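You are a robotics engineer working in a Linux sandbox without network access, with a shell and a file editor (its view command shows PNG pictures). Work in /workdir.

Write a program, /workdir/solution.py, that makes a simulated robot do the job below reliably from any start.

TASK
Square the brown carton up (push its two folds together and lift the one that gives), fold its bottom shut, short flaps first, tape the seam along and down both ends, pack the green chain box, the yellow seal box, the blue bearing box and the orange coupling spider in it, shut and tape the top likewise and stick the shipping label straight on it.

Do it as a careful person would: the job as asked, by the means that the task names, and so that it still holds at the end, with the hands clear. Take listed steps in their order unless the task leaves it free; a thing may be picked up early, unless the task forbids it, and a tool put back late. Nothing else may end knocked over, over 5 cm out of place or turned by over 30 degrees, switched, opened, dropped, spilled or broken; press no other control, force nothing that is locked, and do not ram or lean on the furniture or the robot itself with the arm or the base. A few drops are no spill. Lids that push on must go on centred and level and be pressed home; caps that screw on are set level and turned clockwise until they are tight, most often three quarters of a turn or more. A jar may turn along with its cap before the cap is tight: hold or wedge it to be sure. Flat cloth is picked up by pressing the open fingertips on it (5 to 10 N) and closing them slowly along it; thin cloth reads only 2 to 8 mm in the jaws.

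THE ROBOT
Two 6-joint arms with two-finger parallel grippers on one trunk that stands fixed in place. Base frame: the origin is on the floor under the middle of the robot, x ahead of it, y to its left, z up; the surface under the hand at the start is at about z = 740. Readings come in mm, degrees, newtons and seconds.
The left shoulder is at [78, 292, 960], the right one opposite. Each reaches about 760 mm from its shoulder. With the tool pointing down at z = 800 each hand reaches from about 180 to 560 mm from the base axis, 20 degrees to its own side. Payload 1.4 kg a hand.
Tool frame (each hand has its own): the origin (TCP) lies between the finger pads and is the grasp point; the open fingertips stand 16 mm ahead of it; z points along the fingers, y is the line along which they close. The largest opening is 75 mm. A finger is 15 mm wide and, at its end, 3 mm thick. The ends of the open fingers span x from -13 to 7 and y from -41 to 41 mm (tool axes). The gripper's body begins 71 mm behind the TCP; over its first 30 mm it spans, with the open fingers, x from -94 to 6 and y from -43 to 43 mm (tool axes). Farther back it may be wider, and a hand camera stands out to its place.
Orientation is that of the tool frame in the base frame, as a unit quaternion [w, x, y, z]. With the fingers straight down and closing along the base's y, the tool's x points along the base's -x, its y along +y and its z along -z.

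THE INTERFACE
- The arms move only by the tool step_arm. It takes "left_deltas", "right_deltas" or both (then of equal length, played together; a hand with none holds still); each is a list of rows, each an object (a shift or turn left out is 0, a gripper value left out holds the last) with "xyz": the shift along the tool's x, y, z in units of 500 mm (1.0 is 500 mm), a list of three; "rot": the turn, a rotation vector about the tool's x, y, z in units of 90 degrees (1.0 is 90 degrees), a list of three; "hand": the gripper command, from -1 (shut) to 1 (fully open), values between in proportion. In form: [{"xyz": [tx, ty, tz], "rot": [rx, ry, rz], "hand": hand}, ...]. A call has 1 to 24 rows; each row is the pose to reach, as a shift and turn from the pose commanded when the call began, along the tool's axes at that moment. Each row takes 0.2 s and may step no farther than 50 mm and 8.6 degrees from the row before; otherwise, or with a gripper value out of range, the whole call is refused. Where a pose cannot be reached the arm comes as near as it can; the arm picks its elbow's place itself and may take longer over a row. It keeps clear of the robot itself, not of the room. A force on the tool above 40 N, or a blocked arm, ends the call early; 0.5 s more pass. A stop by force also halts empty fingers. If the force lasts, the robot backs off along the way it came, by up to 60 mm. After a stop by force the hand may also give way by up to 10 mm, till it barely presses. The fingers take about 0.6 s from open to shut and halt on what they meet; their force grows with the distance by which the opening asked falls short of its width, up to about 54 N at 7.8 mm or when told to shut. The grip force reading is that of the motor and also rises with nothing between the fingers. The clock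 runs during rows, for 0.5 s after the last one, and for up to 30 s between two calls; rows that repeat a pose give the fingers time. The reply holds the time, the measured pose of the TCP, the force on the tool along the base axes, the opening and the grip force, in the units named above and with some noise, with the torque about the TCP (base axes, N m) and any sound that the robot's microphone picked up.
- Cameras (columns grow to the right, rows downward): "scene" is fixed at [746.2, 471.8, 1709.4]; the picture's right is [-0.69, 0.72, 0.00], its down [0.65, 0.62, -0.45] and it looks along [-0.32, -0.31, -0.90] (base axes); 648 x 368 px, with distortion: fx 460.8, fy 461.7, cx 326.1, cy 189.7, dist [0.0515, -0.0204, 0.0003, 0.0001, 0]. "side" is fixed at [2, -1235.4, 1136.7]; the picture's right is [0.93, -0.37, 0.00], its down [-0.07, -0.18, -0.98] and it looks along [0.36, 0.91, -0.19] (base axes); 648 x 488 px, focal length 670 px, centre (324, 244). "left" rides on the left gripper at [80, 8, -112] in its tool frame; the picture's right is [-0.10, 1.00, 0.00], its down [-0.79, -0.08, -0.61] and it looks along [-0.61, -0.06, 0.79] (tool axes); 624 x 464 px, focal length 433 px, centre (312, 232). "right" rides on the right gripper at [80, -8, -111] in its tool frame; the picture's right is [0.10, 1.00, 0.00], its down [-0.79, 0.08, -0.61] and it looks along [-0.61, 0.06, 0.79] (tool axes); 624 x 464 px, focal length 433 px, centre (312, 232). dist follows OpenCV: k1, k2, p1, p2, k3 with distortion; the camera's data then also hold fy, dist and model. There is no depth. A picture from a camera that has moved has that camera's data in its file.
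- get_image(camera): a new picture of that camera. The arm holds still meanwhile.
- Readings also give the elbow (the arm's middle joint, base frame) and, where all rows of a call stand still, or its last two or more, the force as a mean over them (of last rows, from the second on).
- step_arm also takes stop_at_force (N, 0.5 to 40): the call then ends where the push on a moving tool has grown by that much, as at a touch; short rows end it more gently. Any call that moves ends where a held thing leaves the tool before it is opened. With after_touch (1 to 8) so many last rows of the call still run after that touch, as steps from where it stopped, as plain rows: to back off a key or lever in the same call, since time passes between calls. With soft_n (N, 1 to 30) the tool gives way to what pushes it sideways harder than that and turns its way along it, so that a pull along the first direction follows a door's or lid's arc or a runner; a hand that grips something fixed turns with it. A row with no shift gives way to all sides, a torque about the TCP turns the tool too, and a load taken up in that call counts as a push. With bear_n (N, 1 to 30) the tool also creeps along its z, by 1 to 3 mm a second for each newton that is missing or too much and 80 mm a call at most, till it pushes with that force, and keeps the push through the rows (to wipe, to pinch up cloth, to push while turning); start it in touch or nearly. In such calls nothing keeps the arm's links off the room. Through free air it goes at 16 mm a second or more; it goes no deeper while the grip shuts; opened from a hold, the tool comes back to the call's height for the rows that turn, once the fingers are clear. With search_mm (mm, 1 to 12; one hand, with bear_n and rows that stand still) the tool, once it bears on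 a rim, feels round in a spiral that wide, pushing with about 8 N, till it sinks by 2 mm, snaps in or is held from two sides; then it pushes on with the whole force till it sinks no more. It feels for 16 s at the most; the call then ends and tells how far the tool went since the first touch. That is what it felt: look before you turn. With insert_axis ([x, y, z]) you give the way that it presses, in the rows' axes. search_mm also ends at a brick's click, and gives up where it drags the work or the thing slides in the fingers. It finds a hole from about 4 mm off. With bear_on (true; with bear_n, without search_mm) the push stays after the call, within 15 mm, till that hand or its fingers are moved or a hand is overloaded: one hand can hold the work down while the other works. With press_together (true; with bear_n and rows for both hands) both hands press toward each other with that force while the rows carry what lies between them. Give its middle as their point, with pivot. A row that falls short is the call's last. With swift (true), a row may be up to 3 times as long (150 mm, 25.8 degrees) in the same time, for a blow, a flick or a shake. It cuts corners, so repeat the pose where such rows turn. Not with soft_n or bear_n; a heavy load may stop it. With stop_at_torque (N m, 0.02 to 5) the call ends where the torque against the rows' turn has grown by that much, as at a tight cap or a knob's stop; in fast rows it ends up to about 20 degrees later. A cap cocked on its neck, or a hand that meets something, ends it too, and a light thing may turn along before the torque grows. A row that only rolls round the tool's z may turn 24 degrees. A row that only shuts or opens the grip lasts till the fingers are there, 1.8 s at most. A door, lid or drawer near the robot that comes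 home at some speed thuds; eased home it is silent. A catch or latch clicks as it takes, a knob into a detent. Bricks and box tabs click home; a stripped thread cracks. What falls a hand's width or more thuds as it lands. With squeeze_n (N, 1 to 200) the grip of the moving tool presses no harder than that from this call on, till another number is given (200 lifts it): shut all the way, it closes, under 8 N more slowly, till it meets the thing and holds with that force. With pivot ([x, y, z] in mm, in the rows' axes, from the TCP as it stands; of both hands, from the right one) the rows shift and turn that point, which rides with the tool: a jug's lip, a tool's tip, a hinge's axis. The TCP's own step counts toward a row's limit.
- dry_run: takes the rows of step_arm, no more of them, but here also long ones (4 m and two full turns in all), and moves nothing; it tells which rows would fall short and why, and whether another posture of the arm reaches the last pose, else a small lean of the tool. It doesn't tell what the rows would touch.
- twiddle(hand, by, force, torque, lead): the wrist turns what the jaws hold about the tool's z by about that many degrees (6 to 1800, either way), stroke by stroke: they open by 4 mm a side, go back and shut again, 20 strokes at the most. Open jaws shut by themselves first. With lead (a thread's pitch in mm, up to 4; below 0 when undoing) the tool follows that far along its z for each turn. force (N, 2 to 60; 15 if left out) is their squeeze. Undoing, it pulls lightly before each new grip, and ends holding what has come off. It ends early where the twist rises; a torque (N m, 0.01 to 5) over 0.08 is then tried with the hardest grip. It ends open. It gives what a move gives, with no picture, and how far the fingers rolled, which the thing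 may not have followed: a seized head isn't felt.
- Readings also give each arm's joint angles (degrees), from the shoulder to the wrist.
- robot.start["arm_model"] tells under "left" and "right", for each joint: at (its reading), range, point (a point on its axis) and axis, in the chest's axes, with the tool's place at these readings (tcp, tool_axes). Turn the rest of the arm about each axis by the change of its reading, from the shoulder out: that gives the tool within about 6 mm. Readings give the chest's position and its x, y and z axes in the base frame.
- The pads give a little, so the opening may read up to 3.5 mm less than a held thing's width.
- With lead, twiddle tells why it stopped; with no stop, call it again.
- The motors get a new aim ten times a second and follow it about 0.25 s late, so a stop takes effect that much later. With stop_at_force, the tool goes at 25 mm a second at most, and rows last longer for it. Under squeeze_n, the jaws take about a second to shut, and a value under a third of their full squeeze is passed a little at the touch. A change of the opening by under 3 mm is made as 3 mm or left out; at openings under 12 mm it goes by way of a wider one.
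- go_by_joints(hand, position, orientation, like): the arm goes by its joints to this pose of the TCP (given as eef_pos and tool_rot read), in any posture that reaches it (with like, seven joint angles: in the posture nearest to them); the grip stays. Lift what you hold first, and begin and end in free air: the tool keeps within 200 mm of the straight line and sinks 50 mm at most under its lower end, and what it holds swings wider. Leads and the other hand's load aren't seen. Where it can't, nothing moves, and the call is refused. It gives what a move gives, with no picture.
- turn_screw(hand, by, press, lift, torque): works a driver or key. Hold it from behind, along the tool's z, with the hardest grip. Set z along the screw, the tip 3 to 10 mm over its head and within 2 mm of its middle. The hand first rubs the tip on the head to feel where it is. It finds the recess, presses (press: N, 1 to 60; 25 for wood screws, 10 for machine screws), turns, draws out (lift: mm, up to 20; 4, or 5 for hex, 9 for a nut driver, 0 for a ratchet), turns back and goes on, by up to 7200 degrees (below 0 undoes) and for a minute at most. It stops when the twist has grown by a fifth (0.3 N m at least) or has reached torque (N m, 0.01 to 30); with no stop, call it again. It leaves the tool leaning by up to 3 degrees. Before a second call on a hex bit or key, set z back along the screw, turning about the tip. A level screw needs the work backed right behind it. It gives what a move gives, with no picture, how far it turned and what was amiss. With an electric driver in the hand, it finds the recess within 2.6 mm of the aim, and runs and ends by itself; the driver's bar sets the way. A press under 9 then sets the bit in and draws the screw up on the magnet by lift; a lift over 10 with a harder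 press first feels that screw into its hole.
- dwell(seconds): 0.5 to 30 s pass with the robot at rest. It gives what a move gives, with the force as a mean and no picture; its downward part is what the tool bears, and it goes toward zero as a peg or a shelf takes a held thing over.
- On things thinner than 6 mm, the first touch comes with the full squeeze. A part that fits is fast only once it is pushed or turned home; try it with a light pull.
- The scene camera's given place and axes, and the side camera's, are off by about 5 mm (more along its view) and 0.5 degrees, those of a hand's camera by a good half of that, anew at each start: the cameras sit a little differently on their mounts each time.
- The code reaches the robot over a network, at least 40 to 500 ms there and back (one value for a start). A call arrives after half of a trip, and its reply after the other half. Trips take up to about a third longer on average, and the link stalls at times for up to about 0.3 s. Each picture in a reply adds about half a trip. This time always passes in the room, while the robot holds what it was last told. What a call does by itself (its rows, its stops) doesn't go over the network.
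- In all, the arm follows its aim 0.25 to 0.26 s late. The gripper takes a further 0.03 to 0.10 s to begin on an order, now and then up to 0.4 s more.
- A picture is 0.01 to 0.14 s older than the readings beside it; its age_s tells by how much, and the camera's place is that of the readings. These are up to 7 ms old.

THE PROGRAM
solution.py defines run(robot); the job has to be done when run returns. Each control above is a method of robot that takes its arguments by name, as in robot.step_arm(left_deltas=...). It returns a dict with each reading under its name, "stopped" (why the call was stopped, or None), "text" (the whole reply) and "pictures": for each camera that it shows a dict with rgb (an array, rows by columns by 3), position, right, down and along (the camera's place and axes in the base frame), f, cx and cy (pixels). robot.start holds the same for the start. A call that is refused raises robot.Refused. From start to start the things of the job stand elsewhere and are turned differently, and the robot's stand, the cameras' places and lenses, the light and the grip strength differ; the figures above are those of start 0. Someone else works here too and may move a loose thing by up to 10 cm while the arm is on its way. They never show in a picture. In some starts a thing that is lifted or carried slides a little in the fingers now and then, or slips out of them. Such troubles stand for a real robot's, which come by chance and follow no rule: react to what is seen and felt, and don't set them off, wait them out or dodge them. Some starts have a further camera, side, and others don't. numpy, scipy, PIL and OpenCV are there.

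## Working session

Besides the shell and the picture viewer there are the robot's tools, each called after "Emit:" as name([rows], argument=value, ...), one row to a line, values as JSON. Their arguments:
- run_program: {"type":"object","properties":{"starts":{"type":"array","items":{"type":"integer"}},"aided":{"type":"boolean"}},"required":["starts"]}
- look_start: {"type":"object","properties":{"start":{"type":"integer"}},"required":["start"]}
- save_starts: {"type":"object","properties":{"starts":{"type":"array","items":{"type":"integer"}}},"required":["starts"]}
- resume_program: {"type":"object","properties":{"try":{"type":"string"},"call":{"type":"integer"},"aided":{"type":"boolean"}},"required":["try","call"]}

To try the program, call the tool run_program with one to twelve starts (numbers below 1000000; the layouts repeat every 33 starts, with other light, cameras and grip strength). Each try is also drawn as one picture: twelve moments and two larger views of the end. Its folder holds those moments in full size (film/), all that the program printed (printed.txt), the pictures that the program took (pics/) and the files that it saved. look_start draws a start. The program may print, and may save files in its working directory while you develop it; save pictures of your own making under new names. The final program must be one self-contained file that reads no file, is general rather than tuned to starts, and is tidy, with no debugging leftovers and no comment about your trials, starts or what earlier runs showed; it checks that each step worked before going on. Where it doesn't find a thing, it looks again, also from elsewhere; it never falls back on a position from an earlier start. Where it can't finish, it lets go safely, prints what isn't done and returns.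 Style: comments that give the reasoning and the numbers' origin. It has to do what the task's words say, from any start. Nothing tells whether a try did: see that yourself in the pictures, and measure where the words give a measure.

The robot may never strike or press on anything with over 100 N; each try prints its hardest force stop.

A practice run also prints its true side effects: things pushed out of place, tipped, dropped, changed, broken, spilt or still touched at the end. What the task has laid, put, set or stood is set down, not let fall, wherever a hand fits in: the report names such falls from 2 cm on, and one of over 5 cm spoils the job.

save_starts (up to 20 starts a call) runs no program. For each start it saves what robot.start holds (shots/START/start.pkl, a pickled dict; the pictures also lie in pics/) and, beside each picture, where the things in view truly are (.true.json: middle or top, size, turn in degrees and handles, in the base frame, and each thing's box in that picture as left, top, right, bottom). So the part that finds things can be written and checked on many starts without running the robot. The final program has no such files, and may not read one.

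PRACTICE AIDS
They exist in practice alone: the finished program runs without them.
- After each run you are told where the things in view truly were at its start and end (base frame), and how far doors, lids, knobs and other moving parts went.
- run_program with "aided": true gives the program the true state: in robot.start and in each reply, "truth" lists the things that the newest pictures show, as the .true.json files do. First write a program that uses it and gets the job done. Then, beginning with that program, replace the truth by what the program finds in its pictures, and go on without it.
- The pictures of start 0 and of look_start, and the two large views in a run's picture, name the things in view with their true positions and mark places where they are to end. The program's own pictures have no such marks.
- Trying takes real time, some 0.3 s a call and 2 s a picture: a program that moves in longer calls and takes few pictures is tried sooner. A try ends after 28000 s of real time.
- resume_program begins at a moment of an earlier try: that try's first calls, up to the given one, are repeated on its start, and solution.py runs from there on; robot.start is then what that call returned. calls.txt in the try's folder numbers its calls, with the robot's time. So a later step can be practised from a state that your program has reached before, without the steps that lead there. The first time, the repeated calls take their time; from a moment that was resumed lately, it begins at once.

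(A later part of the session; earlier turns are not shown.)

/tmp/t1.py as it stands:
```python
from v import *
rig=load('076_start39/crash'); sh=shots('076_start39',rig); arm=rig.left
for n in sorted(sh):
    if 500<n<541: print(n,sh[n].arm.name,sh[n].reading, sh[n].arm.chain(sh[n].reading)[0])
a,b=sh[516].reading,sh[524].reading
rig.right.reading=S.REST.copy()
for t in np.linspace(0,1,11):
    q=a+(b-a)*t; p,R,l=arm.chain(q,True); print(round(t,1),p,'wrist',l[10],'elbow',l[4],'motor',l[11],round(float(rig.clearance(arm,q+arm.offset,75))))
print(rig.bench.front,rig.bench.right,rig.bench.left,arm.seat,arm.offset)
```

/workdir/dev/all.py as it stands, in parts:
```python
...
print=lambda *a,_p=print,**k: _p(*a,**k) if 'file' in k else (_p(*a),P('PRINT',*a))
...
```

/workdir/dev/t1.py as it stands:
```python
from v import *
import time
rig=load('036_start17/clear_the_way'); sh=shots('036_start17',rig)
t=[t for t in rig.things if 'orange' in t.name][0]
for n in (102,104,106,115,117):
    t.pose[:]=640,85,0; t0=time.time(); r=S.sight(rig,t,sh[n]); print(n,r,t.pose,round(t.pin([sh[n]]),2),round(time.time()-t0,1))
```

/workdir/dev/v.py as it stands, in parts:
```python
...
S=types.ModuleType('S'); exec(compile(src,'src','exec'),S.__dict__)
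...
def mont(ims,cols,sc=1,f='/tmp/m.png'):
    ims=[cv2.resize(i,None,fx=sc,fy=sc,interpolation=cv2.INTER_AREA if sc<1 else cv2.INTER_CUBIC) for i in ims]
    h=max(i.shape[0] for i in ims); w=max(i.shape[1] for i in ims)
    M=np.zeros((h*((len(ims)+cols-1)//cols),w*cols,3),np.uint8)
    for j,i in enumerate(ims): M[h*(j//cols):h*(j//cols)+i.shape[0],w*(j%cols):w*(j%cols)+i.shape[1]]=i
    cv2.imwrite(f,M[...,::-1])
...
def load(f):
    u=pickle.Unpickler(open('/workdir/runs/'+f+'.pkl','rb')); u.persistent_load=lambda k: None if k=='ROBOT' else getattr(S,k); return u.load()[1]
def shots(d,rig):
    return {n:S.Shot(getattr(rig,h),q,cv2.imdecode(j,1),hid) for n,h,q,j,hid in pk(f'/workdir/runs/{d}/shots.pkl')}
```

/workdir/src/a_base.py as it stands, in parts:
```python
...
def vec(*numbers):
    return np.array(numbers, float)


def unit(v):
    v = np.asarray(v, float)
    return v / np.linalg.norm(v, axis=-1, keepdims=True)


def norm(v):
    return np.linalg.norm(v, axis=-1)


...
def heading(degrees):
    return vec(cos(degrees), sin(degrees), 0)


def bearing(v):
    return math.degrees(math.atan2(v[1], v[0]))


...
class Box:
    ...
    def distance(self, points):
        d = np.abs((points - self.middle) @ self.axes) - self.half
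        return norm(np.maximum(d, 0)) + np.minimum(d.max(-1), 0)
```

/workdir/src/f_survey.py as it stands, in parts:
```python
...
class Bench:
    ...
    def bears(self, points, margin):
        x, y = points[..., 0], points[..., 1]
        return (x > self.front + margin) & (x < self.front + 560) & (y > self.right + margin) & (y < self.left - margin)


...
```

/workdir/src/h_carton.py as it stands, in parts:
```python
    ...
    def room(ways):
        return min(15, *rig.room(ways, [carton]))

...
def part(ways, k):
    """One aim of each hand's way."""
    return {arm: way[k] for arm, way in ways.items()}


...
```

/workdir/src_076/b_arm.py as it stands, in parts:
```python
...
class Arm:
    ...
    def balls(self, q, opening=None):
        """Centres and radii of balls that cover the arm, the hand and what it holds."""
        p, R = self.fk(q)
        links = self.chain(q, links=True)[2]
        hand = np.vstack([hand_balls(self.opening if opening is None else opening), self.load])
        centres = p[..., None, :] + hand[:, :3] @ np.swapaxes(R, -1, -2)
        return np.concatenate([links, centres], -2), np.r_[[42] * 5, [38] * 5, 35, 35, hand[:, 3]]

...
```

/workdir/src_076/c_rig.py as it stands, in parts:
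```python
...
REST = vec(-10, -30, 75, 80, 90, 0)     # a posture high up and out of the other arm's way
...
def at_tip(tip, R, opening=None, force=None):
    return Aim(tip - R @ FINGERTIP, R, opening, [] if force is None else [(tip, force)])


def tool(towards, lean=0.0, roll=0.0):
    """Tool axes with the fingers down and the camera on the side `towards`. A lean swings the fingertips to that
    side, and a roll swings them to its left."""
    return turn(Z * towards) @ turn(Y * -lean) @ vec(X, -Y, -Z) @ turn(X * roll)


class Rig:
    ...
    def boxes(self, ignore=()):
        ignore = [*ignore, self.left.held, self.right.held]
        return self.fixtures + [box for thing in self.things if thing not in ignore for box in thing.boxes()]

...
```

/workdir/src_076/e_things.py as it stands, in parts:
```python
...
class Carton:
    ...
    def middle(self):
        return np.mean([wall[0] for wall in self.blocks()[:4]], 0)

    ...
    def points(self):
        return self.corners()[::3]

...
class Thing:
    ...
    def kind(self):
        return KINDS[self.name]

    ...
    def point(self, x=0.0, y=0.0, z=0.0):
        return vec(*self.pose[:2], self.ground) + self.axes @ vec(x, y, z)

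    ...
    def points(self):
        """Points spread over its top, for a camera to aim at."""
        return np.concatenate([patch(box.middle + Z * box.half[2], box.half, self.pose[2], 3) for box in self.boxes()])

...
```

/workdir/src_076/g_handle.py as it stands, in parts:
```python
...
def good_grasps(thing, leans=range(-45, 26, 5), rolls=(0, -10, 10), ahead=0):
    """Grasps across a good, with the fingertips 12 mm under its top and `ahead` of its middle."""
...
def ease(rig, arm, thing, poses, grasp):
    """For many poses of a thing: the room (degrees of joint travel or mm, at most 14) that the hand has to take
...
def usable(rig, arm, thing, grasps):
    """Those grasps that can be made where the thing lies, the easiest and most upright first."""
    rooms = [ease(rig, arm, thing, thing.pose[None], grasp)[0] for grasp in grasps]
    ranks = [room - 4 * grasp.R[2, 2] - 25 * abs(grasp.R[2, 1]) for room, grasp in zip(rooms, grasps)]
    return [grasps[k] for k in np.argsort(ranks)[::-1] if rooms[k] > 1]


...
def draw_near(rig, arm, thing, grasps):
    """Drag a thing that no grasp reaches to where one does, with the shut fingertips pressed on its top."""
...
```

```bash
cd /workdir/dev && echo $PYTHONPATH; cp /tmp/t1.py t1.py; python3 t1.py
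```

```text
503 left [  52.8   24.5   65.9   73.8  113.7 -109.4] [ 413.2    8.1 1060.8]
505 left [  24.1   51.6   41.1   54.9   97.2 -105. ] [641.9 108.7 981.2]
508 left [ 9.8 58.4 40.2 52.7 61.6 86. ] [620.5  83.7 944.6]
516 left [-34.7 -23.2 116.9  74.2  86.9  12.3] [ 212.3  383.1 1003.5]
520 left [-61.6  21.2 107.5  45.5  24.7  82.5] [374.9 526.4 995.9]
524 left [-32.9  35.   90.2  66.2  22.   64.8] [461.  358.  990.3]
526 left [-37.6 -18.4 130.4  73.8  41.4 109.7] [ 299.9  292.7 1020.7]
531 right [ -8.3 -37.3 130.9  70.3  99.1  40. ] [ 202.  -319.1  972. ]
533 right [-29.1  28.3  66.9  71.3  71.   16.8] [ 447.5 -440.   999.3]
535 right [-9.4 14.9 86.  66.8 55.3 25.8] [ 417.1 -247.2 1024. ]
537 right [ -1.4 -16.5 115.9  77.   59.9  43.4] [ 240.  -194.8 1028. ]
539 left [ 25.6 -35.4 134.8  37.8  71.3  83.3] [ 255.9  101.1 1031.3]
0.0 [ 212.3  383.1 1003.5] wrist [ 207.9  402.4 1174.4] elbow [  -9.1  252.2 1202.7] motor [ 254.5  434.7 1186.5] 38
0.1 [ 239.8  374.1 1002.8] wrist [ 228.1  415.7 1169.4] elbow [  11.5  266.6 1211.9] motor [ 275.2  448.  1179.2] 55
0.2 [ 267.   365.8 1002.8] wrist [ 248.5  428.8 1161.8] elbow [  32.8  281.4 1218.6] motor [ 296.   461.2 1169.3] 73
0.3 [ 294.   358.5 1003.2] wrist [ 268.8  441.7 1151.7] elbow [  54.7  296.4 1222.7] motor [ 316.6  474.1 1156.8] 91
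0.4 [ 320.4  352.7 1003.7] wrist [ 288.7  454.2 1138.9] elbow [  76.9  311.4 1224. ] motor [ 336.8  486.6 1141.6] 110
0.5 [ 346.3  348.5 1004. ] wrist [ 308.1  466.1 1123.6] elbow [  99.2  326.2 1222.6] motor [ 356.3  498.4 1124. ] 122
0.6 [ 371.5  346.2 1003.8] wrist [ 326.7  477.3 1105.8] elbow [ 121.3  340.8 1218.5] motor [ 375.   509.4 1103.8] 134
0.7 [ 395.7  346.  1002.7] wrist [ 344.3  487.7 1085.5] elbow [ 143.1  354.9 1211.7] motor [ 392.6  519.6 1081.1] 145
0.8 [ 418.8  347.9 1000.4] wrist [ 360.6  497.2 1063. ] elbow [ 164.3  368.4 1202.4] motor [ 408.8  528.8 1056.2] 157
0.9 [440.7 351.9 996.4] wrist [ 375.5  505.5 1038.3] elbow [ 184.6  381.2 1190.5] motor [ 423.5  536.8 1029.1] 162
1.0 [461.  358.  990.3] wrist [ 388.8  512.7 1011.5] elbow [ 203.9  393.1 1176.3] motor [ 436.5  543.6 1000.1] 155
315.0 -660.0 550.0 [ 5.9  0.2 -3.8  0.1 -0.3  0. ] [ 0.1  0.7  0.1  3.4 -0.4 -0.4]
```

```bash
cd /workdir/dev && cat > t1.py <<'E'
from v import *
rig=load('076_start39/crash'); sh=shots('076_start39',rig); arm=rig.left
q=sh[520].reading+arm.offset
c,r=arm.balls(q,75)
for k in range(len(r)): print(k,c[k],r[k],round(c[k,1]+r[k]))
print(json.load(open('benches.json')))
E
python3 t1.py; head -qn1 ../runs/07[36]_*/log.txt | cut -c1-16 | tr '\n' ' '
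```

```text
0 [ 69.6 317.6 960. ] 42.0 360
1 [  81.3  339.2 1021.2] 42.0 381
2 [  93.1  360.8 1082.5] 42.0 403
3 [ 104.9  382.5 1143.7] 42.0 424
4 [ 116.6  404.1 1204.9] 42.0 446
5 [ 134.9  437.7 1251.2] 38.0 476
6 [ 157.5  479.2 1212.2] 38.0 517
7 [ 180.   520.7 1173.2] 38.0 559
8 [ 202.6  562.1 1134.2] 38.0 600
9 [ 225.2  603.6 1095.2] 38.0 642
10 [ 226.1  605.4 1021.2] 35.0 640
11 [ 253.8  656.3 1022.8] 35.0 691
12 [405.2 549.7 993.6] 8.0 558
13 [386.8 564.3 995.8] 16.0 580
14 [361.9 583.4 995.1] 26.0 609
15 [341.1 602.  963.9] 24.0 626
16 [364.1 483.3 981.3] 8.0 491
17 [342.6 492.9 982.6] 16.0 509
18 [314.5 507.  980.9] 26.0 533
19 [293.8 525.6 949.8] 24.0 550
20 [ 301.   564.8 1006.7] 40.0 605
21 [288.9 579.6 967.1] 40.0 620
22 [ 257.   592.2 1006.1] 33.0 625
23 [ 283.5  565.9 1059.2] 13.0 579
24 [ 294.5  554.8 1082.8] 13.0 568
25 [ 308.7  540.7 1110.9] 24.0 565
[ 320. -610.] ca [ 275. -515.] ca [ 235. -645.] ca [ 270. -560.] ca [ 320. -600.] ca [ 225. -605.] ca [ 230. -610.] ca [ 280. -555.] ca [ 280. -605.] ca [ 315. -565.] ca [ 220. -615.] ca [ 230. -555.] ca [ 315. -660.] ca [ 220. -610.] ca [ 180. -660.] ca [ 230. -610.] ca [ 235. -505.] ca [ 225. -650.] ca [ 280. -605.] ca [ 290. -650.] ca [ 270. -610.] ca [ 180. -610.] ca Traceback (most recent call last):
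  File "/workdir/dev/t1.py", line 6, in <module>
    print(json.load(open('benches.json')))
                    ~~~~^^^^^^^^^^^^^^^^
FileNotFoundError: [Errno 2] No such file or directory: 'benches.json'
```

```bash
cd /workdir/dev && cat > t1.py <<'E'
from v import *
for mk in ('k0','k2','k10'):
  rig=load('076_start39/'+mk); arm=rig.left
  sp=rig.things[-1]; gr=[t for t in rig.things if t.name.startswith('green')][0]
  for th,pose in ((sp,(707.6,34.8,-57.9)),(sp,(691,30,-57)),(gr,(677,382,78)),(gr,(688,377,78))):
    th.pose[:]=pose
    G=S.good_grasps(th); rooms=np.array([S.ease(rig,arm,th,th.pose[None],g)[0] for g in G])
    k=rooms.argmax(); print(mk,th.name[:6],pose,round(rooms.max(),1),(rooms>1).sum(),(rooms>6).sum(),G[k].R[:,2], 'dist',S.norm(th.pose[:2]-arm.base[:2]).round())
    G=S.good_grasps(th,range(-65,26,5),(0,-10,10,-20,20)); rooms=np.array([S.ease(rig,arm,th,th.pose[None],g)[0] for g in G])
    k=rooms.argmax(); print('    wide',round(rooms.max(),1),(rooms>1).sum(),(rooms>6).sum(),G[k].R[:,2])
for b in rig.fixtures: print(b.middle,b.half)
E
python3 t1.py; grep -A22 "## 10" ../runs/067_start6/log.txt | head -5; grep -n "orange\|draw" ../runs/067_start6/log.txt | cut -c1-200; grep -h draw_near ../runs/0[67]*/log.txt | wc -l;  grep -c draw_near ../runs/0[67]*/log.txt | grep -v ':0'
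```

```text
k0 orange (707.6, 34.8, -57.9) -8.1 0 0 [ 0.5  0.5 -0.7] dist 700.0
    wide 4.4 3 0 [ 0.7  0.3 -0.7]
k0 orange (691, 30, -57) 4.5 1 0 [ 0.5  0.5 -0.7] dist 686.0
    wide 14.0 6 2 [ 0.7  0.3 -0.7]
k0 green  (677, 382, 78) -0.4 0 0 [ 0.7 -0.2 -0.7] dist 622.0
    wide 14.0 14 13 [ 0.7 -0.3 -0.7]
k0 green  (688, 377, 78) -11.8 0 0 [ 0.7 -0.2 -0.7] dist 633.0
    wide 14.0 11 9 [ 0.7 -0.3 -0.7]
k2 orange (707.6, 34.8, -57.9) -8.1 0 0 [ 0.5  0.5 -0.7] dist 700.0
    wide 4.4 3 0 [ 0.7  0.3 -0.7]
k2 orange (691, 30, -57) 4.5 1 0 [ 0.5  0.5 -0.7] dist 686.0
    wide 10.9 6 2 [ 0.7  0.3 -0.7]
k2 green  (677, 382, 78) -0.4 0 0 [ 0.7 -0.2 -0.7] dist 622.0
    wide 14.0 14 13 [ 0.7 -0.3 -0.7]
k2 green  (688, 377, 78) -11.8 0 0 [ 0.7 -0.2 -0.7] dist 633.0
    wide 14.0 11 9 [ 0.7 -0.3 -0.7]
k10 orange (707.6, 34.8, -57.9) -8.1 0 0 [ 0.5  0.5 -0.7] dist 700.0
    wide 1.7 1 0 [ 0.6  0.4 -0.7]
k10 orange (691, 30, -57) 0.1 0 0 [ 0.7  0.2 -0.7] dist 686.0
    wide 6.1 2 1 [ 0.8  0.2 -0.6]
k10 green  (677, 382, 78) -0.4 0 0 [ 0.7 -0.2 -0.7] dist 622.0
    wide 14.0 14 13 [ 0.7 -0.3 -0.7]
k10 green  (688, 377, 78) -11.8 0 0 [ 0.7 -0.2 -0.7] dist 633.0
    wide 14.0 11 9 [ 0.7 -0.3 -0.7]
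[  0.   0. 790.] [143. 480.  80.]
[ -60.    0. 1200.] [ 55.  55. 400.]
[ 400.  830. 1000.] [900. 100. 900.]
[ 874.2 -117.8  868.2] [ 20. 215. 152.]
[ 909.9 -119.   800. ] [ 85. 215.  60.]
## 10 pack the goods
   watch 459 0.90 [437.2  19.2  44.4] op[87.4] [90 90 90 90  2  1 -1  0] | bbf=90 fbf=90 lbf=92 lw=88 rbf=91
   look_in 462 {}
   sight 464 green  False 0.50 [660. 385.  60.] ([682, 382, 752], 78.0)
   sight 466 green  True 0.88 [683.  382.6  78.6] ([682, 382, 752], 78.0)
75:   draw_near 472 green chain box
94:   sight 562 orange True 0.75 [704.7  31.5 -57.6] ([705, 32, 749], -58.0)
95:   pick 562 orange False g75
96:   sight 564 orange True 0.77 [708.7  32.7 -57.5] ([705, 32, 749], -58.0)
97:   sight 570 orange True 0.71 [686.  134.2 -58.6] ([694, 136, 749], -58.0)
98:   draw_near 570 orange coupling spider
99:   sight 572 orange True 0.73 [ 683.2  131.7 -118.6] ([694, 136, 749], -58.0)
101:   pick 580 orange True g52
103:   sight 587 orange True 0.70 [596.4 273.2 -74.9] ([594, 273, 749], -75.0)
105:   pick 595 orange True g52
21
../runs/063_start17/log.txt:1
../runs/067_start29/log.txt:1
../runs/067_start3/log.txt:2
../runs/067_start6/log.txt:2
../runs/071_start18/log.txt:6
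../runs/071_start20/log.txt:1
../runs/072_start18/log.txt:3
../runs/072_start21/log.txt:2
../runs/076_start39/log.txt:3
```

```bash
cd /workdir/dev && cat > t1.py <<'E'
from v import *
from S_ import *
E
cat > t1.py <<'E'
from v import *
globals().update({k:v for k,v in S.__dict__.items() if k not in globals()})
for mk in ('k0','k10'):
  rig=load('076_start39/'+mk); arm=rig.left; rig.right.reading=REST.copy()
  thing=rig.things[-1]; thing.pose[:]=(707.6,34.8,-57.9); grasps=good_grasps(thing)[:60]
  top = thing.point(z=max(part[-1] for part in thing.kind.parts))
  drags = vec(*(heading(angle) * length for length in (40, 70, 110) for angle in range(0, 360, 20)))
  gaps = np.min([box.distance(thing.points() - Z * 10 + drags[:, None, None] * vec(0, 0.3, 0.6, 1)[:, None, None])
                   for box in rig.boxes([thing])], (0, 3))
  drags = drags[(gaps.min(1) >= np.minimum(gaps[:, 0] - 1, 8)) & rig.bench.bears(top + drags, 60)]
  rooms = np.max([ease(rig, arm, thing, thing.pose + drags, grasp) for grasp in grasps], 0)
  home = bearing(arm.base - top)
  T=((0, 15, 0), (0, 30, 0), (0, 40, 0), (0, 48, 0), (70, 20, 55), (-70, 20, -55), (70, 20, 65), (-70, 20, -65),(0,56,0),(25,45,0),(-25,45,0),(180,-45,0),(180,-55,0),(90,0,50),(-90,0,-50),(90,0,60),(-90,0,-60))
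  print(mk,T)
  for k in np.argsort(-rooms, kind='stable')[:12]:
    drag=drags[k]; L=[]
    for off,lean,roll in T:
      R=tool(home + off, -lean, roll)
      end = top + drag + unit(drag) * 10
      way = [at_tip(top + Z * 30, R, 0), at_tip(top, R, 0, -8 * Z), at_tip(end, R, 0, -8 * Z),
                   at_tip(top + drag, R, 0), at_tip(top + drag + Z * 50, R, 0)]
      L.append('%d/%d'%rig.room({arm: way}, [thing]))
    print(drag[:2].round(),round(rooms[k]),*L)
E
python3 t1.py
```

```text
k0 ((0, 15, 0), (0, 30, 0), (0, 40, 0), (0, 48, 0), (70, 20, 55), (-70, 20, -55), (70, 20, 65), (-70, 20, -65), (0, 56, 0), (25, 45, 0), (-25, 45, 0), (180, -45, 0), (180, -55, 0), (90, 0, 50), (-90, 0, -50), (90, 0, 60), (-90, 0, -60))
[-54.  45.] 14 -141/-141 -73/-73 -30/-30 0/13 37/24 36/16 42/5 42/-2 28/-3 -25/-25 -24/-24 -61/-61 -61/-61 30/23 29/22 30/11 29/10
[-66.  24.] 14 -141/-141 -73/-73 -30/-30 0/8 37/24 36/16 42/5 42/-1 28/-12 -25/-25 -24/-24 -61/-61 -61/-61 30/23 31/17 30/14 30/7
[-70.   0.] 14 -141/-141 -73/-73 -30/-30 0/8 37/24 36/15 42/5 42/5 28/-12 -25/-25 -24/-24 -61/-61 -61/-61 28/23 31/13 28/14 30/3
[-66. -24.] 14 -141/-141 -73/-73 -30/-30 0/8 37/24 36/14 42/5 42/5 28/-12 -25/-25 -24/-24 -61/-61 -61/-61 26/23 31/13 27/14 30/3
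[-19. 108.] 14 -141/-141 -73/-73 -30/-30 0/0 37/16 36/24 42/-2 42/16 28/-20 -25/-25 -24/-24 -61/-61 -61/-61 30/23 24/23 30/14 24/14
[-55.  95.] 14 -141/-141 -73/-73 -30/-30 0/0 37/22 36/18 42/5 40/-2 28/-20 -25/-25 -24/-24 -61/-61 -61/-61 30/19 26/23 30/10 26/11
[-84.  71.] 14 -141/-141 -73/-73 -30/-30 0/13 37/17 36/16 40/5 37/-1 28/-3 -25/-25 -24/-24 -61/-61 -61/-61 30/13 29/14 30/2 28/4
[-103.   38.] 14 -141/-141 -73/-73 -30/-30 0/13 37/18 36/9 37/5 38/4 28/-3 -25/-25 -24/-24 -61/-61 -61/-61 30/13 31/10 30/3 30/2
[-35.  61.] 13 -141/-141 -73/-73 -30/-30 0/0 37/24 36/16 42/5 42/-2 28/-20 -25/-25 -24/-24 -61/-61 -61/-61 30/23 28/23 30/14 28/14
[-40.   0.] 9 -141/-141 -73/-73 -30/-30 0/8 37/24 36/20 42/5 42/4 28/-12 -25/-25 -24/-24 -61/-61 -61/-61 29/23 31/22 29/14 30/10
[-12.  69.] 9 -141/-141 -73/-73 -30/-30 0/0 37/24 36/23 42/5 42/0 28/-20 -25/-25 -24/-24 -61/-61 -61/-61 30/23 26/23 30/14 27/14
[-38.  14.] 9 -141/-141 -73/-73 -30/-30 0/8 37/24 36/17 42/5 42/-1 28/-12 -25/-25 -24/-24 -61/-61 -61/-61 30/23 31/23 30/14 30/12
k10 ((0, 15, 0), (0, 30, 0), (0, 40, 0), (0, 48, 0), (70, 20, 55), (-70, 20, -55), (70, 20, 65), (-70, 20, -65), (0, 56, 0), (25, 45, 0), (-25, 45, 0), (180, -45, 0), (180, -55, 0), (90, 0, 50), (-90, 0, -50), (90, 0, 60), (-90, 0, -60))
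[-54.  45.] 14 -141/-141 -73/-73 -30/-30 0/-11 37/-46 36/-54 42/-33 42/-76 28/-13 -25/-25 -24/-24 -61/-61 -61/-61 30/-41 29/-44 30/-53 29/-55
[-66.  24.] 14 -141/-141 -73/-73 -30/-30 0/-34 37/-67 36/-76 42/-55 42/-85 28/-30 -25/-25 -24/-24 -61/-61 -61/-61 30/-54 31/-65 30/-66 30/-64
[-19. 108.] 14 -141/-141 -73/-73 -30/-30 0/2 37/-3 36/-41 42/-8 42/-76 28/-13 -25/-25 -24/-24 -61/-61 -61/-61 30/1 24/-30 30/-6 24/-55
[-55.  95.] 14 -141/-141 -73/-73 -30/-30 0/2 37/-3 36/-41 42/-8 40/-76 28/-13 -25/-25 -24/-24 -61/-61 -61/-61 30/-29 26/-30 30/-24 26/-55
[-84.  71.] 14 -141/-141 -73/-73 -30/-30 0/0 37/-21 36/-52 40/-8 37/-76 28/-13 -25/-25 -24/-24 -61/-61 -61/-61 30/-54 29/-58 30/-49 28/-60
[-70.   0.] 13 -141/-141 -73/-73 -30/-30 0/-37 37/-83 36/-78 42/-78 42/-104 28/-51 -25/-25 -24/-24 -61/-61 -61/-61 28/-58 31/-75 28/-71 30/-84
[-66. -24.] 13 -141/-141 -73/-73 -30/-30 0/-58 37/-78 36/-78 42/-73 42/-93 28/-53 -25/-25 -24/-24 -61/-61 -61/-61 26/-52 31/-75 27/-57 30/-101
[-35.  61.] 6 -141/-141 -73/-73 -30/-30 0/2 37/-30 36/-41 42/-17 42/-76 28/-13 -25/-25 -24/-24 -61/-61 -61/-61 30/-20 28/-30 30/-32 28/-55
[-38.  14.] 0 -141/-141 -73/-73 -30/-30 0/-19 37/-51 36/-71 42/-55 42/-87 28/-33 -25/-25 -24/-24 -61/-61 -61/-61 30/-26 31/-68 30/-38 30/-67
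[-103.   38.] -1 -141/-141 -73/-73 -30/-30 0/-38 37/-54 36/-72 37/-42 38/-81 28/-37 -25/-25 -24/-24 -61/-61 -61/-61 30/-84 31/-84 30/-83 30/-90
[ 19. 108.] -1 -141/-141 -73/-73 -30/-30 0/2 36/-3 36/-41 41/-8 42/-76 28/-13 -25/-25 -24/-24 -61/-61 -61/-61 30/11 23/-30 30/8 24/-55
[-7. 39.] -2 -141/-141 -73/-73 -30/-30 0/2 37/-13 36/-41 42/-17 42/-76 28/-13 -25/-25 -24/-24 -61/-61 -61/-61 30/11 28/-30 30/0 28/-55
```

```bash
cd /workdir/dev && nproc && cat > t1.py <<'E'
from v import *
globals().update({k:v for k,v in S.__dict__.items() if k not in globals()})
from multiprocessing import Pool
class Done(Exception): pass
def job(a):
  x,y,sx=a
  rig=load('076_start39/k10'); arm=rig.left; rig.right.reading=REST.copy(); rig.carton.pose[0]=sx
  thing=rig.things[-1]; rig.things=rig.things[:3]+[thing]; thing.pose[:]=(x,y,-57.9)
  for b in rig.fixtures[3:]: b.middle[0]+=30
  G=good_grasps(thing)
  if usable(rig,arm,thing,G[::2]): return 'g'
  S.find=lambda *a:0
  def go(*a): raise Done
  rig.go=go
  try: S.draw_near(rig,arm,thing,G[:60])
  except Done: return 'd'
  except Trouble: return '.'
xs=range(600,761,20); ys=range(400,-1,-40)
for sx in (435,470):
  with Pool(8) as p: r=p.map(job,[(x,y,sx) for y in ys for x in xs])
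  for i,y in enumerate(ys): print(y,*r[i*len(xs):(i+1)*len(xs)])
E
OMP_NUM_THREADS=1 timeout 550 python3 t1.py
```

```text
2
400 g g g g g g g g d
360 g g g g g g g g d
320 g g g g g g g g d
280 g g g g g g g g d
240 g g g g g g g g d
200 g g g g g g g g d
160 g g g g g g g d d
120 g g g g g g g d d
80 . . d . d d d d d
40 . . . . . . d d .
0 . . . . . . . d .
400 g g g g g g g g d
360 g g g g g g g g d
320 g g g g g g g g d
280 g g g g g g g g d
240 g g g g g g g g d
200 g g g g g g g g d
160 g g g g g g g d d
120 . g g g g g g . d
80 . . . . . . . . d
40 . . . . . . . . .
0 . . . . . . . . .
```

```bash
cd /workdir/dev && cat > t1.py <<'E'
from v import *
rig=load('076_start65/k11'); sh=shots('076_start65',rig)
ns=[n for n in sorted(sh) if 480<n<520]; print(ns)
mont([sh[n].rgb for n in ns[:6]],3,0.7)
E
python3 t1.py; cat ends.py
```

```text
[484, 494, 496, 506, 509, 517, 519]
# montage per try: the pictures of the tape checks (bottom, top) and of the label, cropped to the carton
import sys; sys.path.insert(0,'dev')
from v import *
import re
ims=[]
for d in sys.argv[1:]:
    log=open(f'runs/{d}/log.txt').read(); rig=load(d+'/k9'); sh=shots(d,rig); ns=sorted(sh); row=[]
    bs=[int(x) for x in re.findall(r'bare_stretches (\d+)',log)]; k9=int(re.search(r'MARK k9 (\d+)',log)[1])
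    for n,k,cnt in((max(b for b in bs if b<=k9),'k9',3),(bs[-1],'k16',3),(int(re.findall(r'stuck_label (\d+)',log)[-1]),'k17',1)):
        c=load(d+'/'+k).carton
        for m in [m for m in ns if m<=n][-cnt:]:
            px=S.project(sh[m].camera,c.corners())[0]; lo=np.clip(px.min(0)-8,0,None).astype(int); hi=(px.max(0)+8).astype(int)
            im=sh[m].rgb[lo[1]:hi[1],lo[0]:hi[0]]; f=min(200/im.shape[1],170/im.shape[0]); row.append(cv2.resize(im,None,fx=f,fy=f,interpolation=cv2.INTER_AREA))
    ims+=row
mont(ims,7)
```

View /tmp/m.png

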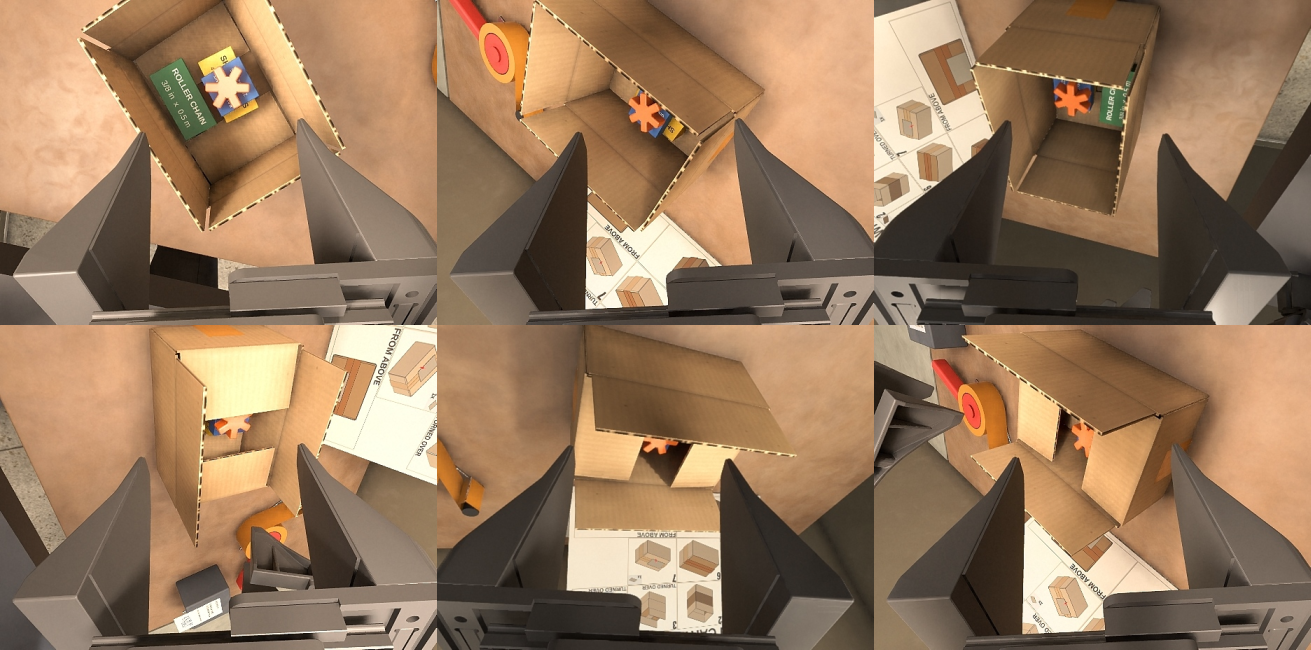

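```bash
cd /workdir && python3 dev/ends.py 076_start{33,34,52,55,56,58} && cp /tmp/m.png /tmp/m1.png && python3 dev/ends.py 076_start{59,61,63,64,65}
```

```text
(no output)
```

View /tmp/m1.png

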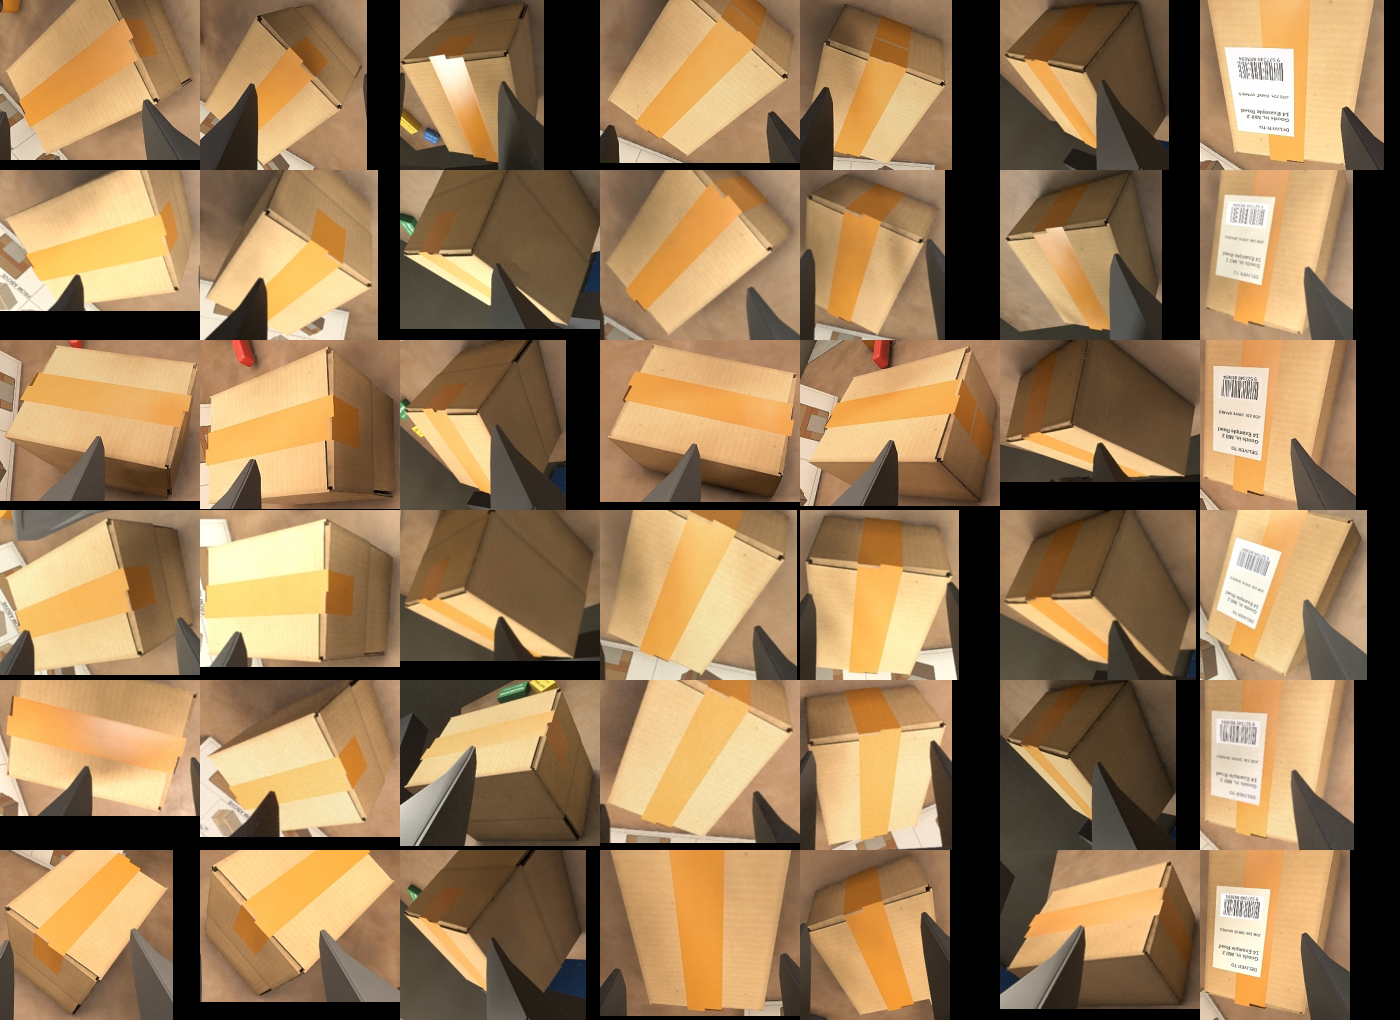

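View /tmp/m.png

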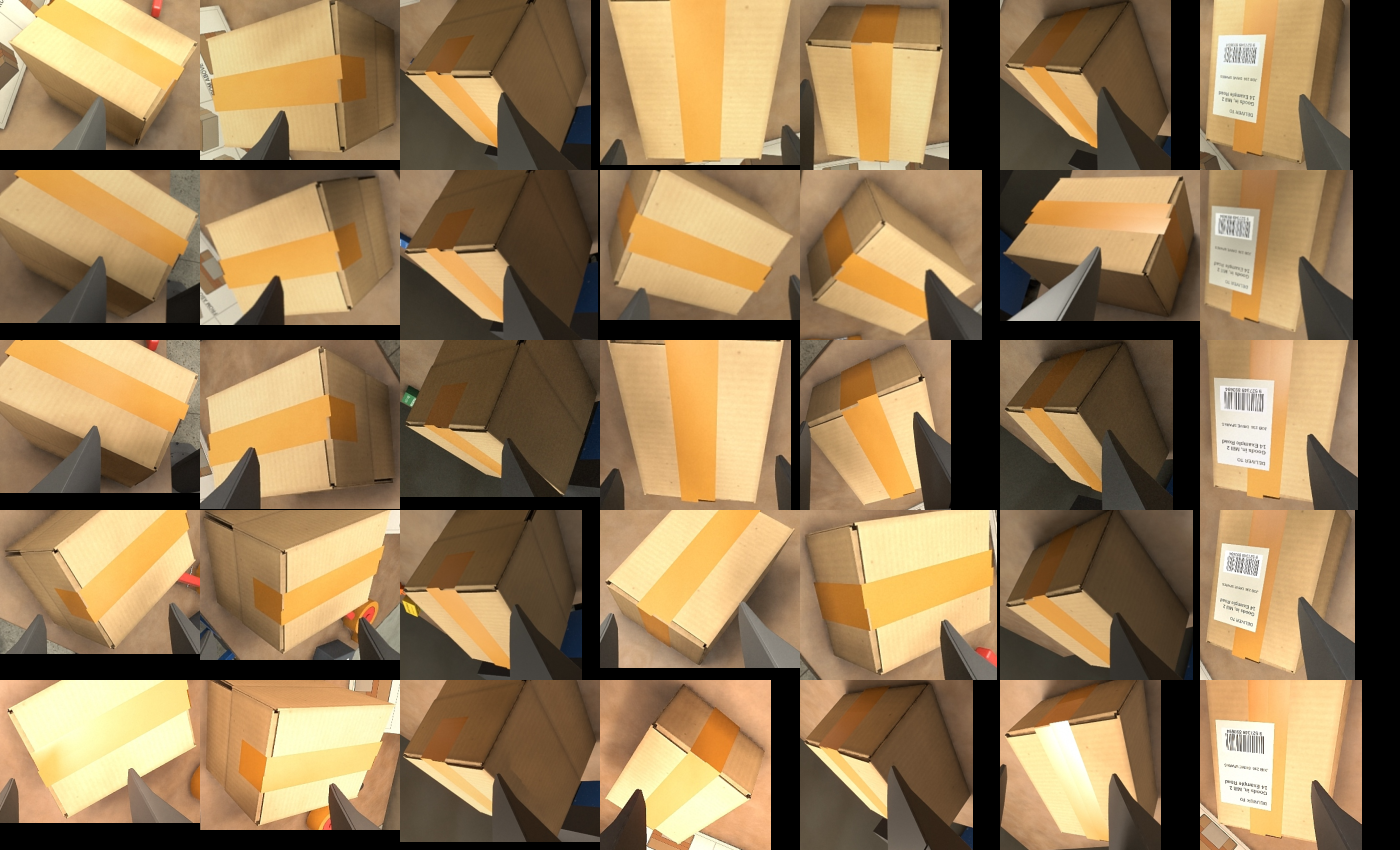

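```bash
cd /workdir && grep -n "WALL" src/*.py; cat dev/ed.py; cat dev/fake.py | head -60; sed -n '/## 10/,/MARK k11/p' runs/076_start58/log.txt | cut -c1-200;  grep -n '^ !' runs/076_start52/log.txt | cut -c1-260
```

```text
src/c_rig.py:10:WALL = Box((400, 830, 1000), (900, 100, 900))
src/c_rig.py:37:        self.fixtures = [PLATE, MAST, WALL]
def sub(f,a,b,n=1):
    s=open('/workdir/src/'+f).read(); assert s.count(a)>=1,(f,a); s=s.replace(a,b) if n==0 else s.replace(a,b,n); open('/workdir/src/'+f,'w').write(s)
def cut(f,a,b,new):
    """replace from the start of a up to the start of b (b None: the end)"""
    s=open('/workdir/src/'+f).read(); i=s.index(a); j=len(s) if b is None else s.index(b,i); open('/workdir/src/'+f,'w').write(s[:i]+new+s[j:])
# kinematic stand-in for the robot: rows are followed exactly; pictures are blank
from v import *
class Fake:
    class Refused(Exception): pass
    def __init__(s,st):
        s.start=pickle.load(open(f'/workdir/shots/{st}/start.pkl','rb')); s.r={k:v for k,v in s.start.items() if k.startswith(('left_','right_'))}; s.r['stopped']=None; s.A={h:S.Arm(h) for h in('left','right')}; s.r['time_s']=0
    def step_arm(s,**a):
        for h in s.A:
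            if h+'_deltas' in a:
                w,x,y,z=s.r[h+'_tool_rot']; R=S.Rotation.from_quat([x,y,z,w]).as_matrix(); p=np.array(s.r[h+'_eef_pos']); lp,lR=p,R
                for row in a[h+'_deltas']:
                    p2=p+R@np.array(row['xyz'])*500; R2=R@S.turn(np.array(row['rot'])*90)
                    assert S.norm(p2-lp)<50 and S.norm(S.rotvec(lR.T@R2))<8.6; lp,lR=p2,R2
                    q,m=s.A[h].ik(p2,R2)
                    if m<0: print('out of reach',h,p2,q)
                    if 'hand' in row: s.r[h+'_grip_width']=(row['hand']+1)*37.5
                x,y,z,w=S.Rotation.from_matrix(R2).as_quat(); s.r[h+'_tool_rot']=[w,x,y,z]; s.r[h+'_eef_pos']=p2; s.r[h+'_joint angles']=np.insert(q,2,0); n=len(a[h+'_deltas'])
        s.r['time_s']+=n*.2+.5
        return dict(s.r)
    def dwell(s,seconds): return dict(s.r)
    def get_image(s,camera): return {'pictures':{camera:s.start['pictures'][camera]}}
if __name__=='__main__':
    os.chdir('/tmp'); sys.path.insert(0,'/workdir'); import solution
    for st in map(int,sys.argv[1:]): f=Fake(st); solution.run(f); print(st,f.r['time_s'])
    print(open('/tmp/log.txt').read()[-1500:])
## 10 pack the goods
   watch 448 0.85 [424.1  21.9  43.3] op[88.8] [90 90 90 90  0  1  1  2] | 
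   look_in 451 {}
   sight 453 green  True 0.35 [566.3 465.5 -55.4] 
   line_up True 1.00 [ 0.1 -0.3  0. ]
   pick 461 green  True g50
 ! 462 main/attempt/pack/carry_in/stow/go stopped in row 13 (left hand): the held thing left the tool; the comma {'heard': 'thud', 'stopped in row 13 (left hand)': 'the held thing left the tool; the c
 ! 463 main/attempt/pack/carry_in/shift  {'left hand out of reach, approached as fa': 'row 5 (row 5: joint 4 at its end (1 is at the shoulder); short by 7.0 mm and 0.0 deg
   sight 466 green  True 0.49 [568.3 406.1 -90.4] 
   sight 469 green  True 0.45 [567.9 400.6 -90.8] 
   line_up True 1.00 [0.6 3.2 0.2]
   pick 476 green  True g50
   look_in 486 {'gree': 42}
   look_in 494 {'gree': -14}
   sight 496 yellow True 0.16 [365.1 612.3  51.6] 
   line_up True 1.00 [-1.5  2.8 -0.1]
 ! 506 main/attempt/pack/carry_in/pick/shift stopped in row 4 (left hand): the held thing left the tool; the comman {'stopped in row 4 (left hand)': 'the held thing left the tool; the commanded pose i
   pick 506 yellow True g36
 ! 509 main/attempt/pack/carry_in/shift  {'left hand out of reach, approached as fa': "row 3 (row 3: the arm can't take that pose from this posture; short by 4.0 mm and 0.
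   sight 512 yellow False 0.14 [617.7 239.7  51.5] 
   sight 514 yellow False 0.21 [617.7 239.7  51.5] 
   sight 516 yellow False 0.14 [617.7 239.7  51.5] 
   sight 528 yellow True 0.29 [366.7 612.1  51.4] 
   line_up True 0.98 [-1.1  3.7 -0. ]
   pick 536 yellow True g47
   look_in 544 {'gree': -13, 'yell': 46}
   sight 546 blue b True 1.00 [468.9 476.8  44.5] 
   line_up True 1.00 [-0.7  0.2 -0.2]
   pick 555 blue b True g55
   look_in 565 {'gree': -13, 'yell': 48, 'blue': 46}
   sight 567 orange True 0.28 [384.1 489.3  57.9] 
   line_up True 0.93 [-0.4 -0.8  0. ]
   pick 574 orange True g51
   look_in 585 {'gree': -14, 'yell': 48, 'blue': 45, 'oran': 42}
MARK k11 586 t=1380 real=2577
35: ! 197 main/attempt/fold_short_flaps/move stopped in row 5 (right hand): the held thing left the tool; the comma {'stopped in row 5 (right hand)': 'the held thing left the tool; the commanded pose is now the measured one'}
37: ! 211 main/attempt/fold_short_flaps/move stopped in row 4 (left hand): the held thing left the tool; the comman {'stopped in row 4 (left hand)': 'the held thing left the tool; the commanded pose is now the measured one'}
73: ! 431 main/attempt/pack/carry_in/stow/go stopped in row 12 (left hand): the held thing left the tool; the comma {'heard': 'thud', 'stopped in row 12 (left hand)': 'the held thing left the tool; the commanded pose is now the measured one'}
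78: ! 446 n/attempt/pack/carry_in/set_aside/put/go  {'left hand out of reach, approached as fa': 'row 1 (row 1: joint 3 at its end (1 is at the shoulder); short by 7.0 mm and 1.0 deg
97: ! 535 main/attempt/fold_short_flaps/move stopped in row 7 (left hand): the held thing left the tool; the comman {'stopped in row 7 (left hand)': 'the held thing left the tool; the commanded pose is now the measured one'}
99: ! 547 main/attempt/fold_short_flaps/move stopped in row 5 (left hand): the held thing left the tool; the comman {'stopped in row 5 (left hand)': 'the held thing left the tool; the commanded pose is now the measured one'}
```

```bash
cd /workdir && grep "held thing left" runs/0{67,71,72,73,76}*/trace.txt | grep -v "fold_\|creas" | sed 's/stopped in row.*the measured one {/{/; s/.trace.txt//; s/main.attempt.//' | cut -c1-190; sed -n 68,84p runs/076_start52/log.txt | cut -c1-150
```

```text
runs/067_start1:115 216 clear_the_way/set_aside/put/go L[551 357 826] F[0 0 1] g30 R[ 250 -331 1228] F[-1  1  0] g75 {'stopped in row 9 (left hand)': 'the held thing left the tool; the comma
runs/072_start3:492 1036 pack/carry_in/pick/shift L[354 459 825] F[ 0  0 -1] g44 R[ 243 -325 1229] F[ 1 -1 -1] g75 {'stopped in row 4 (left hand)': 'the held thing left the tool; the command
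runs/072_start5:431 866 pack/carry_in/stow/go L[347 464 854] F[0 0 0] g37 R[ 239 -334 1226] F[1 0 0] g75 {'stopped in row 4 (left hand)': 'the held thing left the tool; the commanded pose is
runs/073_start42:116 229 clear_the_way/set_aside/put/go L[521 320 815] F[-1 -1  0] g17 R[ 258 -335 1241] F[ 1  0 -1] g75 {'stopped in row 15 (left hand)': 'the held thing left the tool; the 
runs/073_start42:464 913 pack/carry_in/pick/shift L[349 457 833] F[0 0 0] g38 R[ 258 -331 1236] F[ 0  0 -1] g75 {'stopped in row 4 (left hand)': 'the held thing left the tool; the commanded 
runs/073_start42:514 1010 pack/carry_in/stow/go L[413 284 943] F[0 0 0] g25 R[ 256 -333 1238] F[0 1 0] g75 {'heard': 'thud', 'stopped in row 16 (left hand)': 'the held thing left the tool; t
runs/073_start44:462 962 pack/carry_in/stow/go L[541 206 980] F[ 2 -2  2] g24 R[ 251 -336 1234] F[ 0  0 -1] g75 {'stopped in row 15 (left hand)': 'the held thing left the tool; the commanded
runs/073_start46:488 1008 pack/carry_in/stow/go L[533 292 982] F[-2  1 -2] g37 R[ 247 -337 1244] F[-1  1 -1] g75 {'heard': 'thud', 'stopped in row 11 (left hand)': 'the held thing left the t
runs/073_start46:635 1297 tape_seam/srun/go L[ 233  332 1224] F[ 0  0 -2] g75 R[ 576 -347  835] F[ 0 -1 -1] g0 {'stopped in row 1 (right hand)': 'the held thing left the tool; the commanded 
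runs/073_start48:366 780 pack/carry_in/set_aside/pick/shift L[542 493 812] F[ 0 -1 -2] g44 R[ 250 -334 1239] F[ 0  0 -1] g75 {'stopped in row 4 (left hand)': 'the held thing left the tool; t
runs/073_start48:380 803 pack/carry_in/set_aside/pick/shift L[537 491 828] F[0 0 0] g31 R[ 250 -334 1239] F[0 0 0] g75 {'stopped in row 4 (left hand)': 'the held thing left the tool; the com
runs/073_start50:809 1676 put_gun_back/pick/shift L[ 256  333 1239] F[0 0 0] g0 R[ 471 -208  824] F[ 0  0 -2] g0 {'stopped in row 4 (right hand)': 'the held thing left the tool; the commande
runs/076_start34:86 225 clear_the_way/set_aside/put/go L[374 389 828] F[0 0 0] g32 R[ 244 -328 1229] F[-1  0  1] g75 {'stopped in row 20 (left hand)': 'the held thing left the tool; the comm
runs/076_start52:431 890 pack/carry_in/stow/go L[589 210 984] F[-3  1 -1] g17 R[ 249 -333 1234] F[-1  0  0] g75 {'heard': 'thud', 'stopped in row 12 (left hand)': 'the held thing left the to
runs/076_start58:462 1105 pack/carry_in/stow/go L[553 379 887] F[6 2 0] g19 R[ 244 -332 1225] F[0 1 0] g75 {'heard': 'thud', 'stopped in row 13 (left hand)': 'the held thing left the tool; t
runs/076_start58:506 1203 pack/carry_in/pick/shift L[350 597 840] F[ 1  2 -1] g36 R[ 244 -332 1225] F[0 0 0] g75 {'stopped in row 4 (left hand)': 'the held thing left the tool; the commanded
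runs/076_start63:569 1411 tape_seam/srun/go L[ 249  328 1237] F[0 1 0] g74 R[ 346 -301  827] F[ 0  0 -2] g0 {'stopped in row 1 (right hand)': 'the held thing left the tool; the commanded pos
runs/076_start65:94 226 clear_the_way/set_aside/pick/shift L[308 271 827] F[ 0  0 -1] g41 R[ 246 -335 1236] F[ 0  1 -2] g75 {'stopped in row 4 (left hand)': 'the held thing left the tool; th
   look_in 415 {'gree': 38}
   look_in 421 {'gree': -18}
   sight 423 yellow True 0.07 [483.8 419.3  89.7] 
   line_up True 1.00 [-1.  -1.   0.2]
   pick 430 yellow True g47
 ! 431 main/attempt/pack/carry_in/stow/go stopped in row 12 (left hand): the held thing left the tool; the comma {'heard': 'thud', 'stopped in row 12 
   sight 435 yellow True 0.84 [653.8 245.   98.3] 
   sight 437 yellow True 0.38 [658.9 241.9  98.1] 
   line_up True 0.52 [5.5 1.7 0.2]
   pick 445 yellow True g48
 ! 446 n/attempt/pack/carry_in/set_aside/put/go  {'left hand out of reach, approached as fa': 'row 1 (row 1: joint 3 at its end (1 is at the shoulder)
   put 452 [590. 270. 105.]
   sight 455 yellow True 0.66 [591.  271.  109.6] 
   line_up True 1.00 [-3.6  1.4  0.1]
   pick 463 yellow True g47
   look_in 474 {'gree': -19, 'yell': 40}
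   sight 477 blue b True 1.00 [393.6 409.  -44.3] 
```

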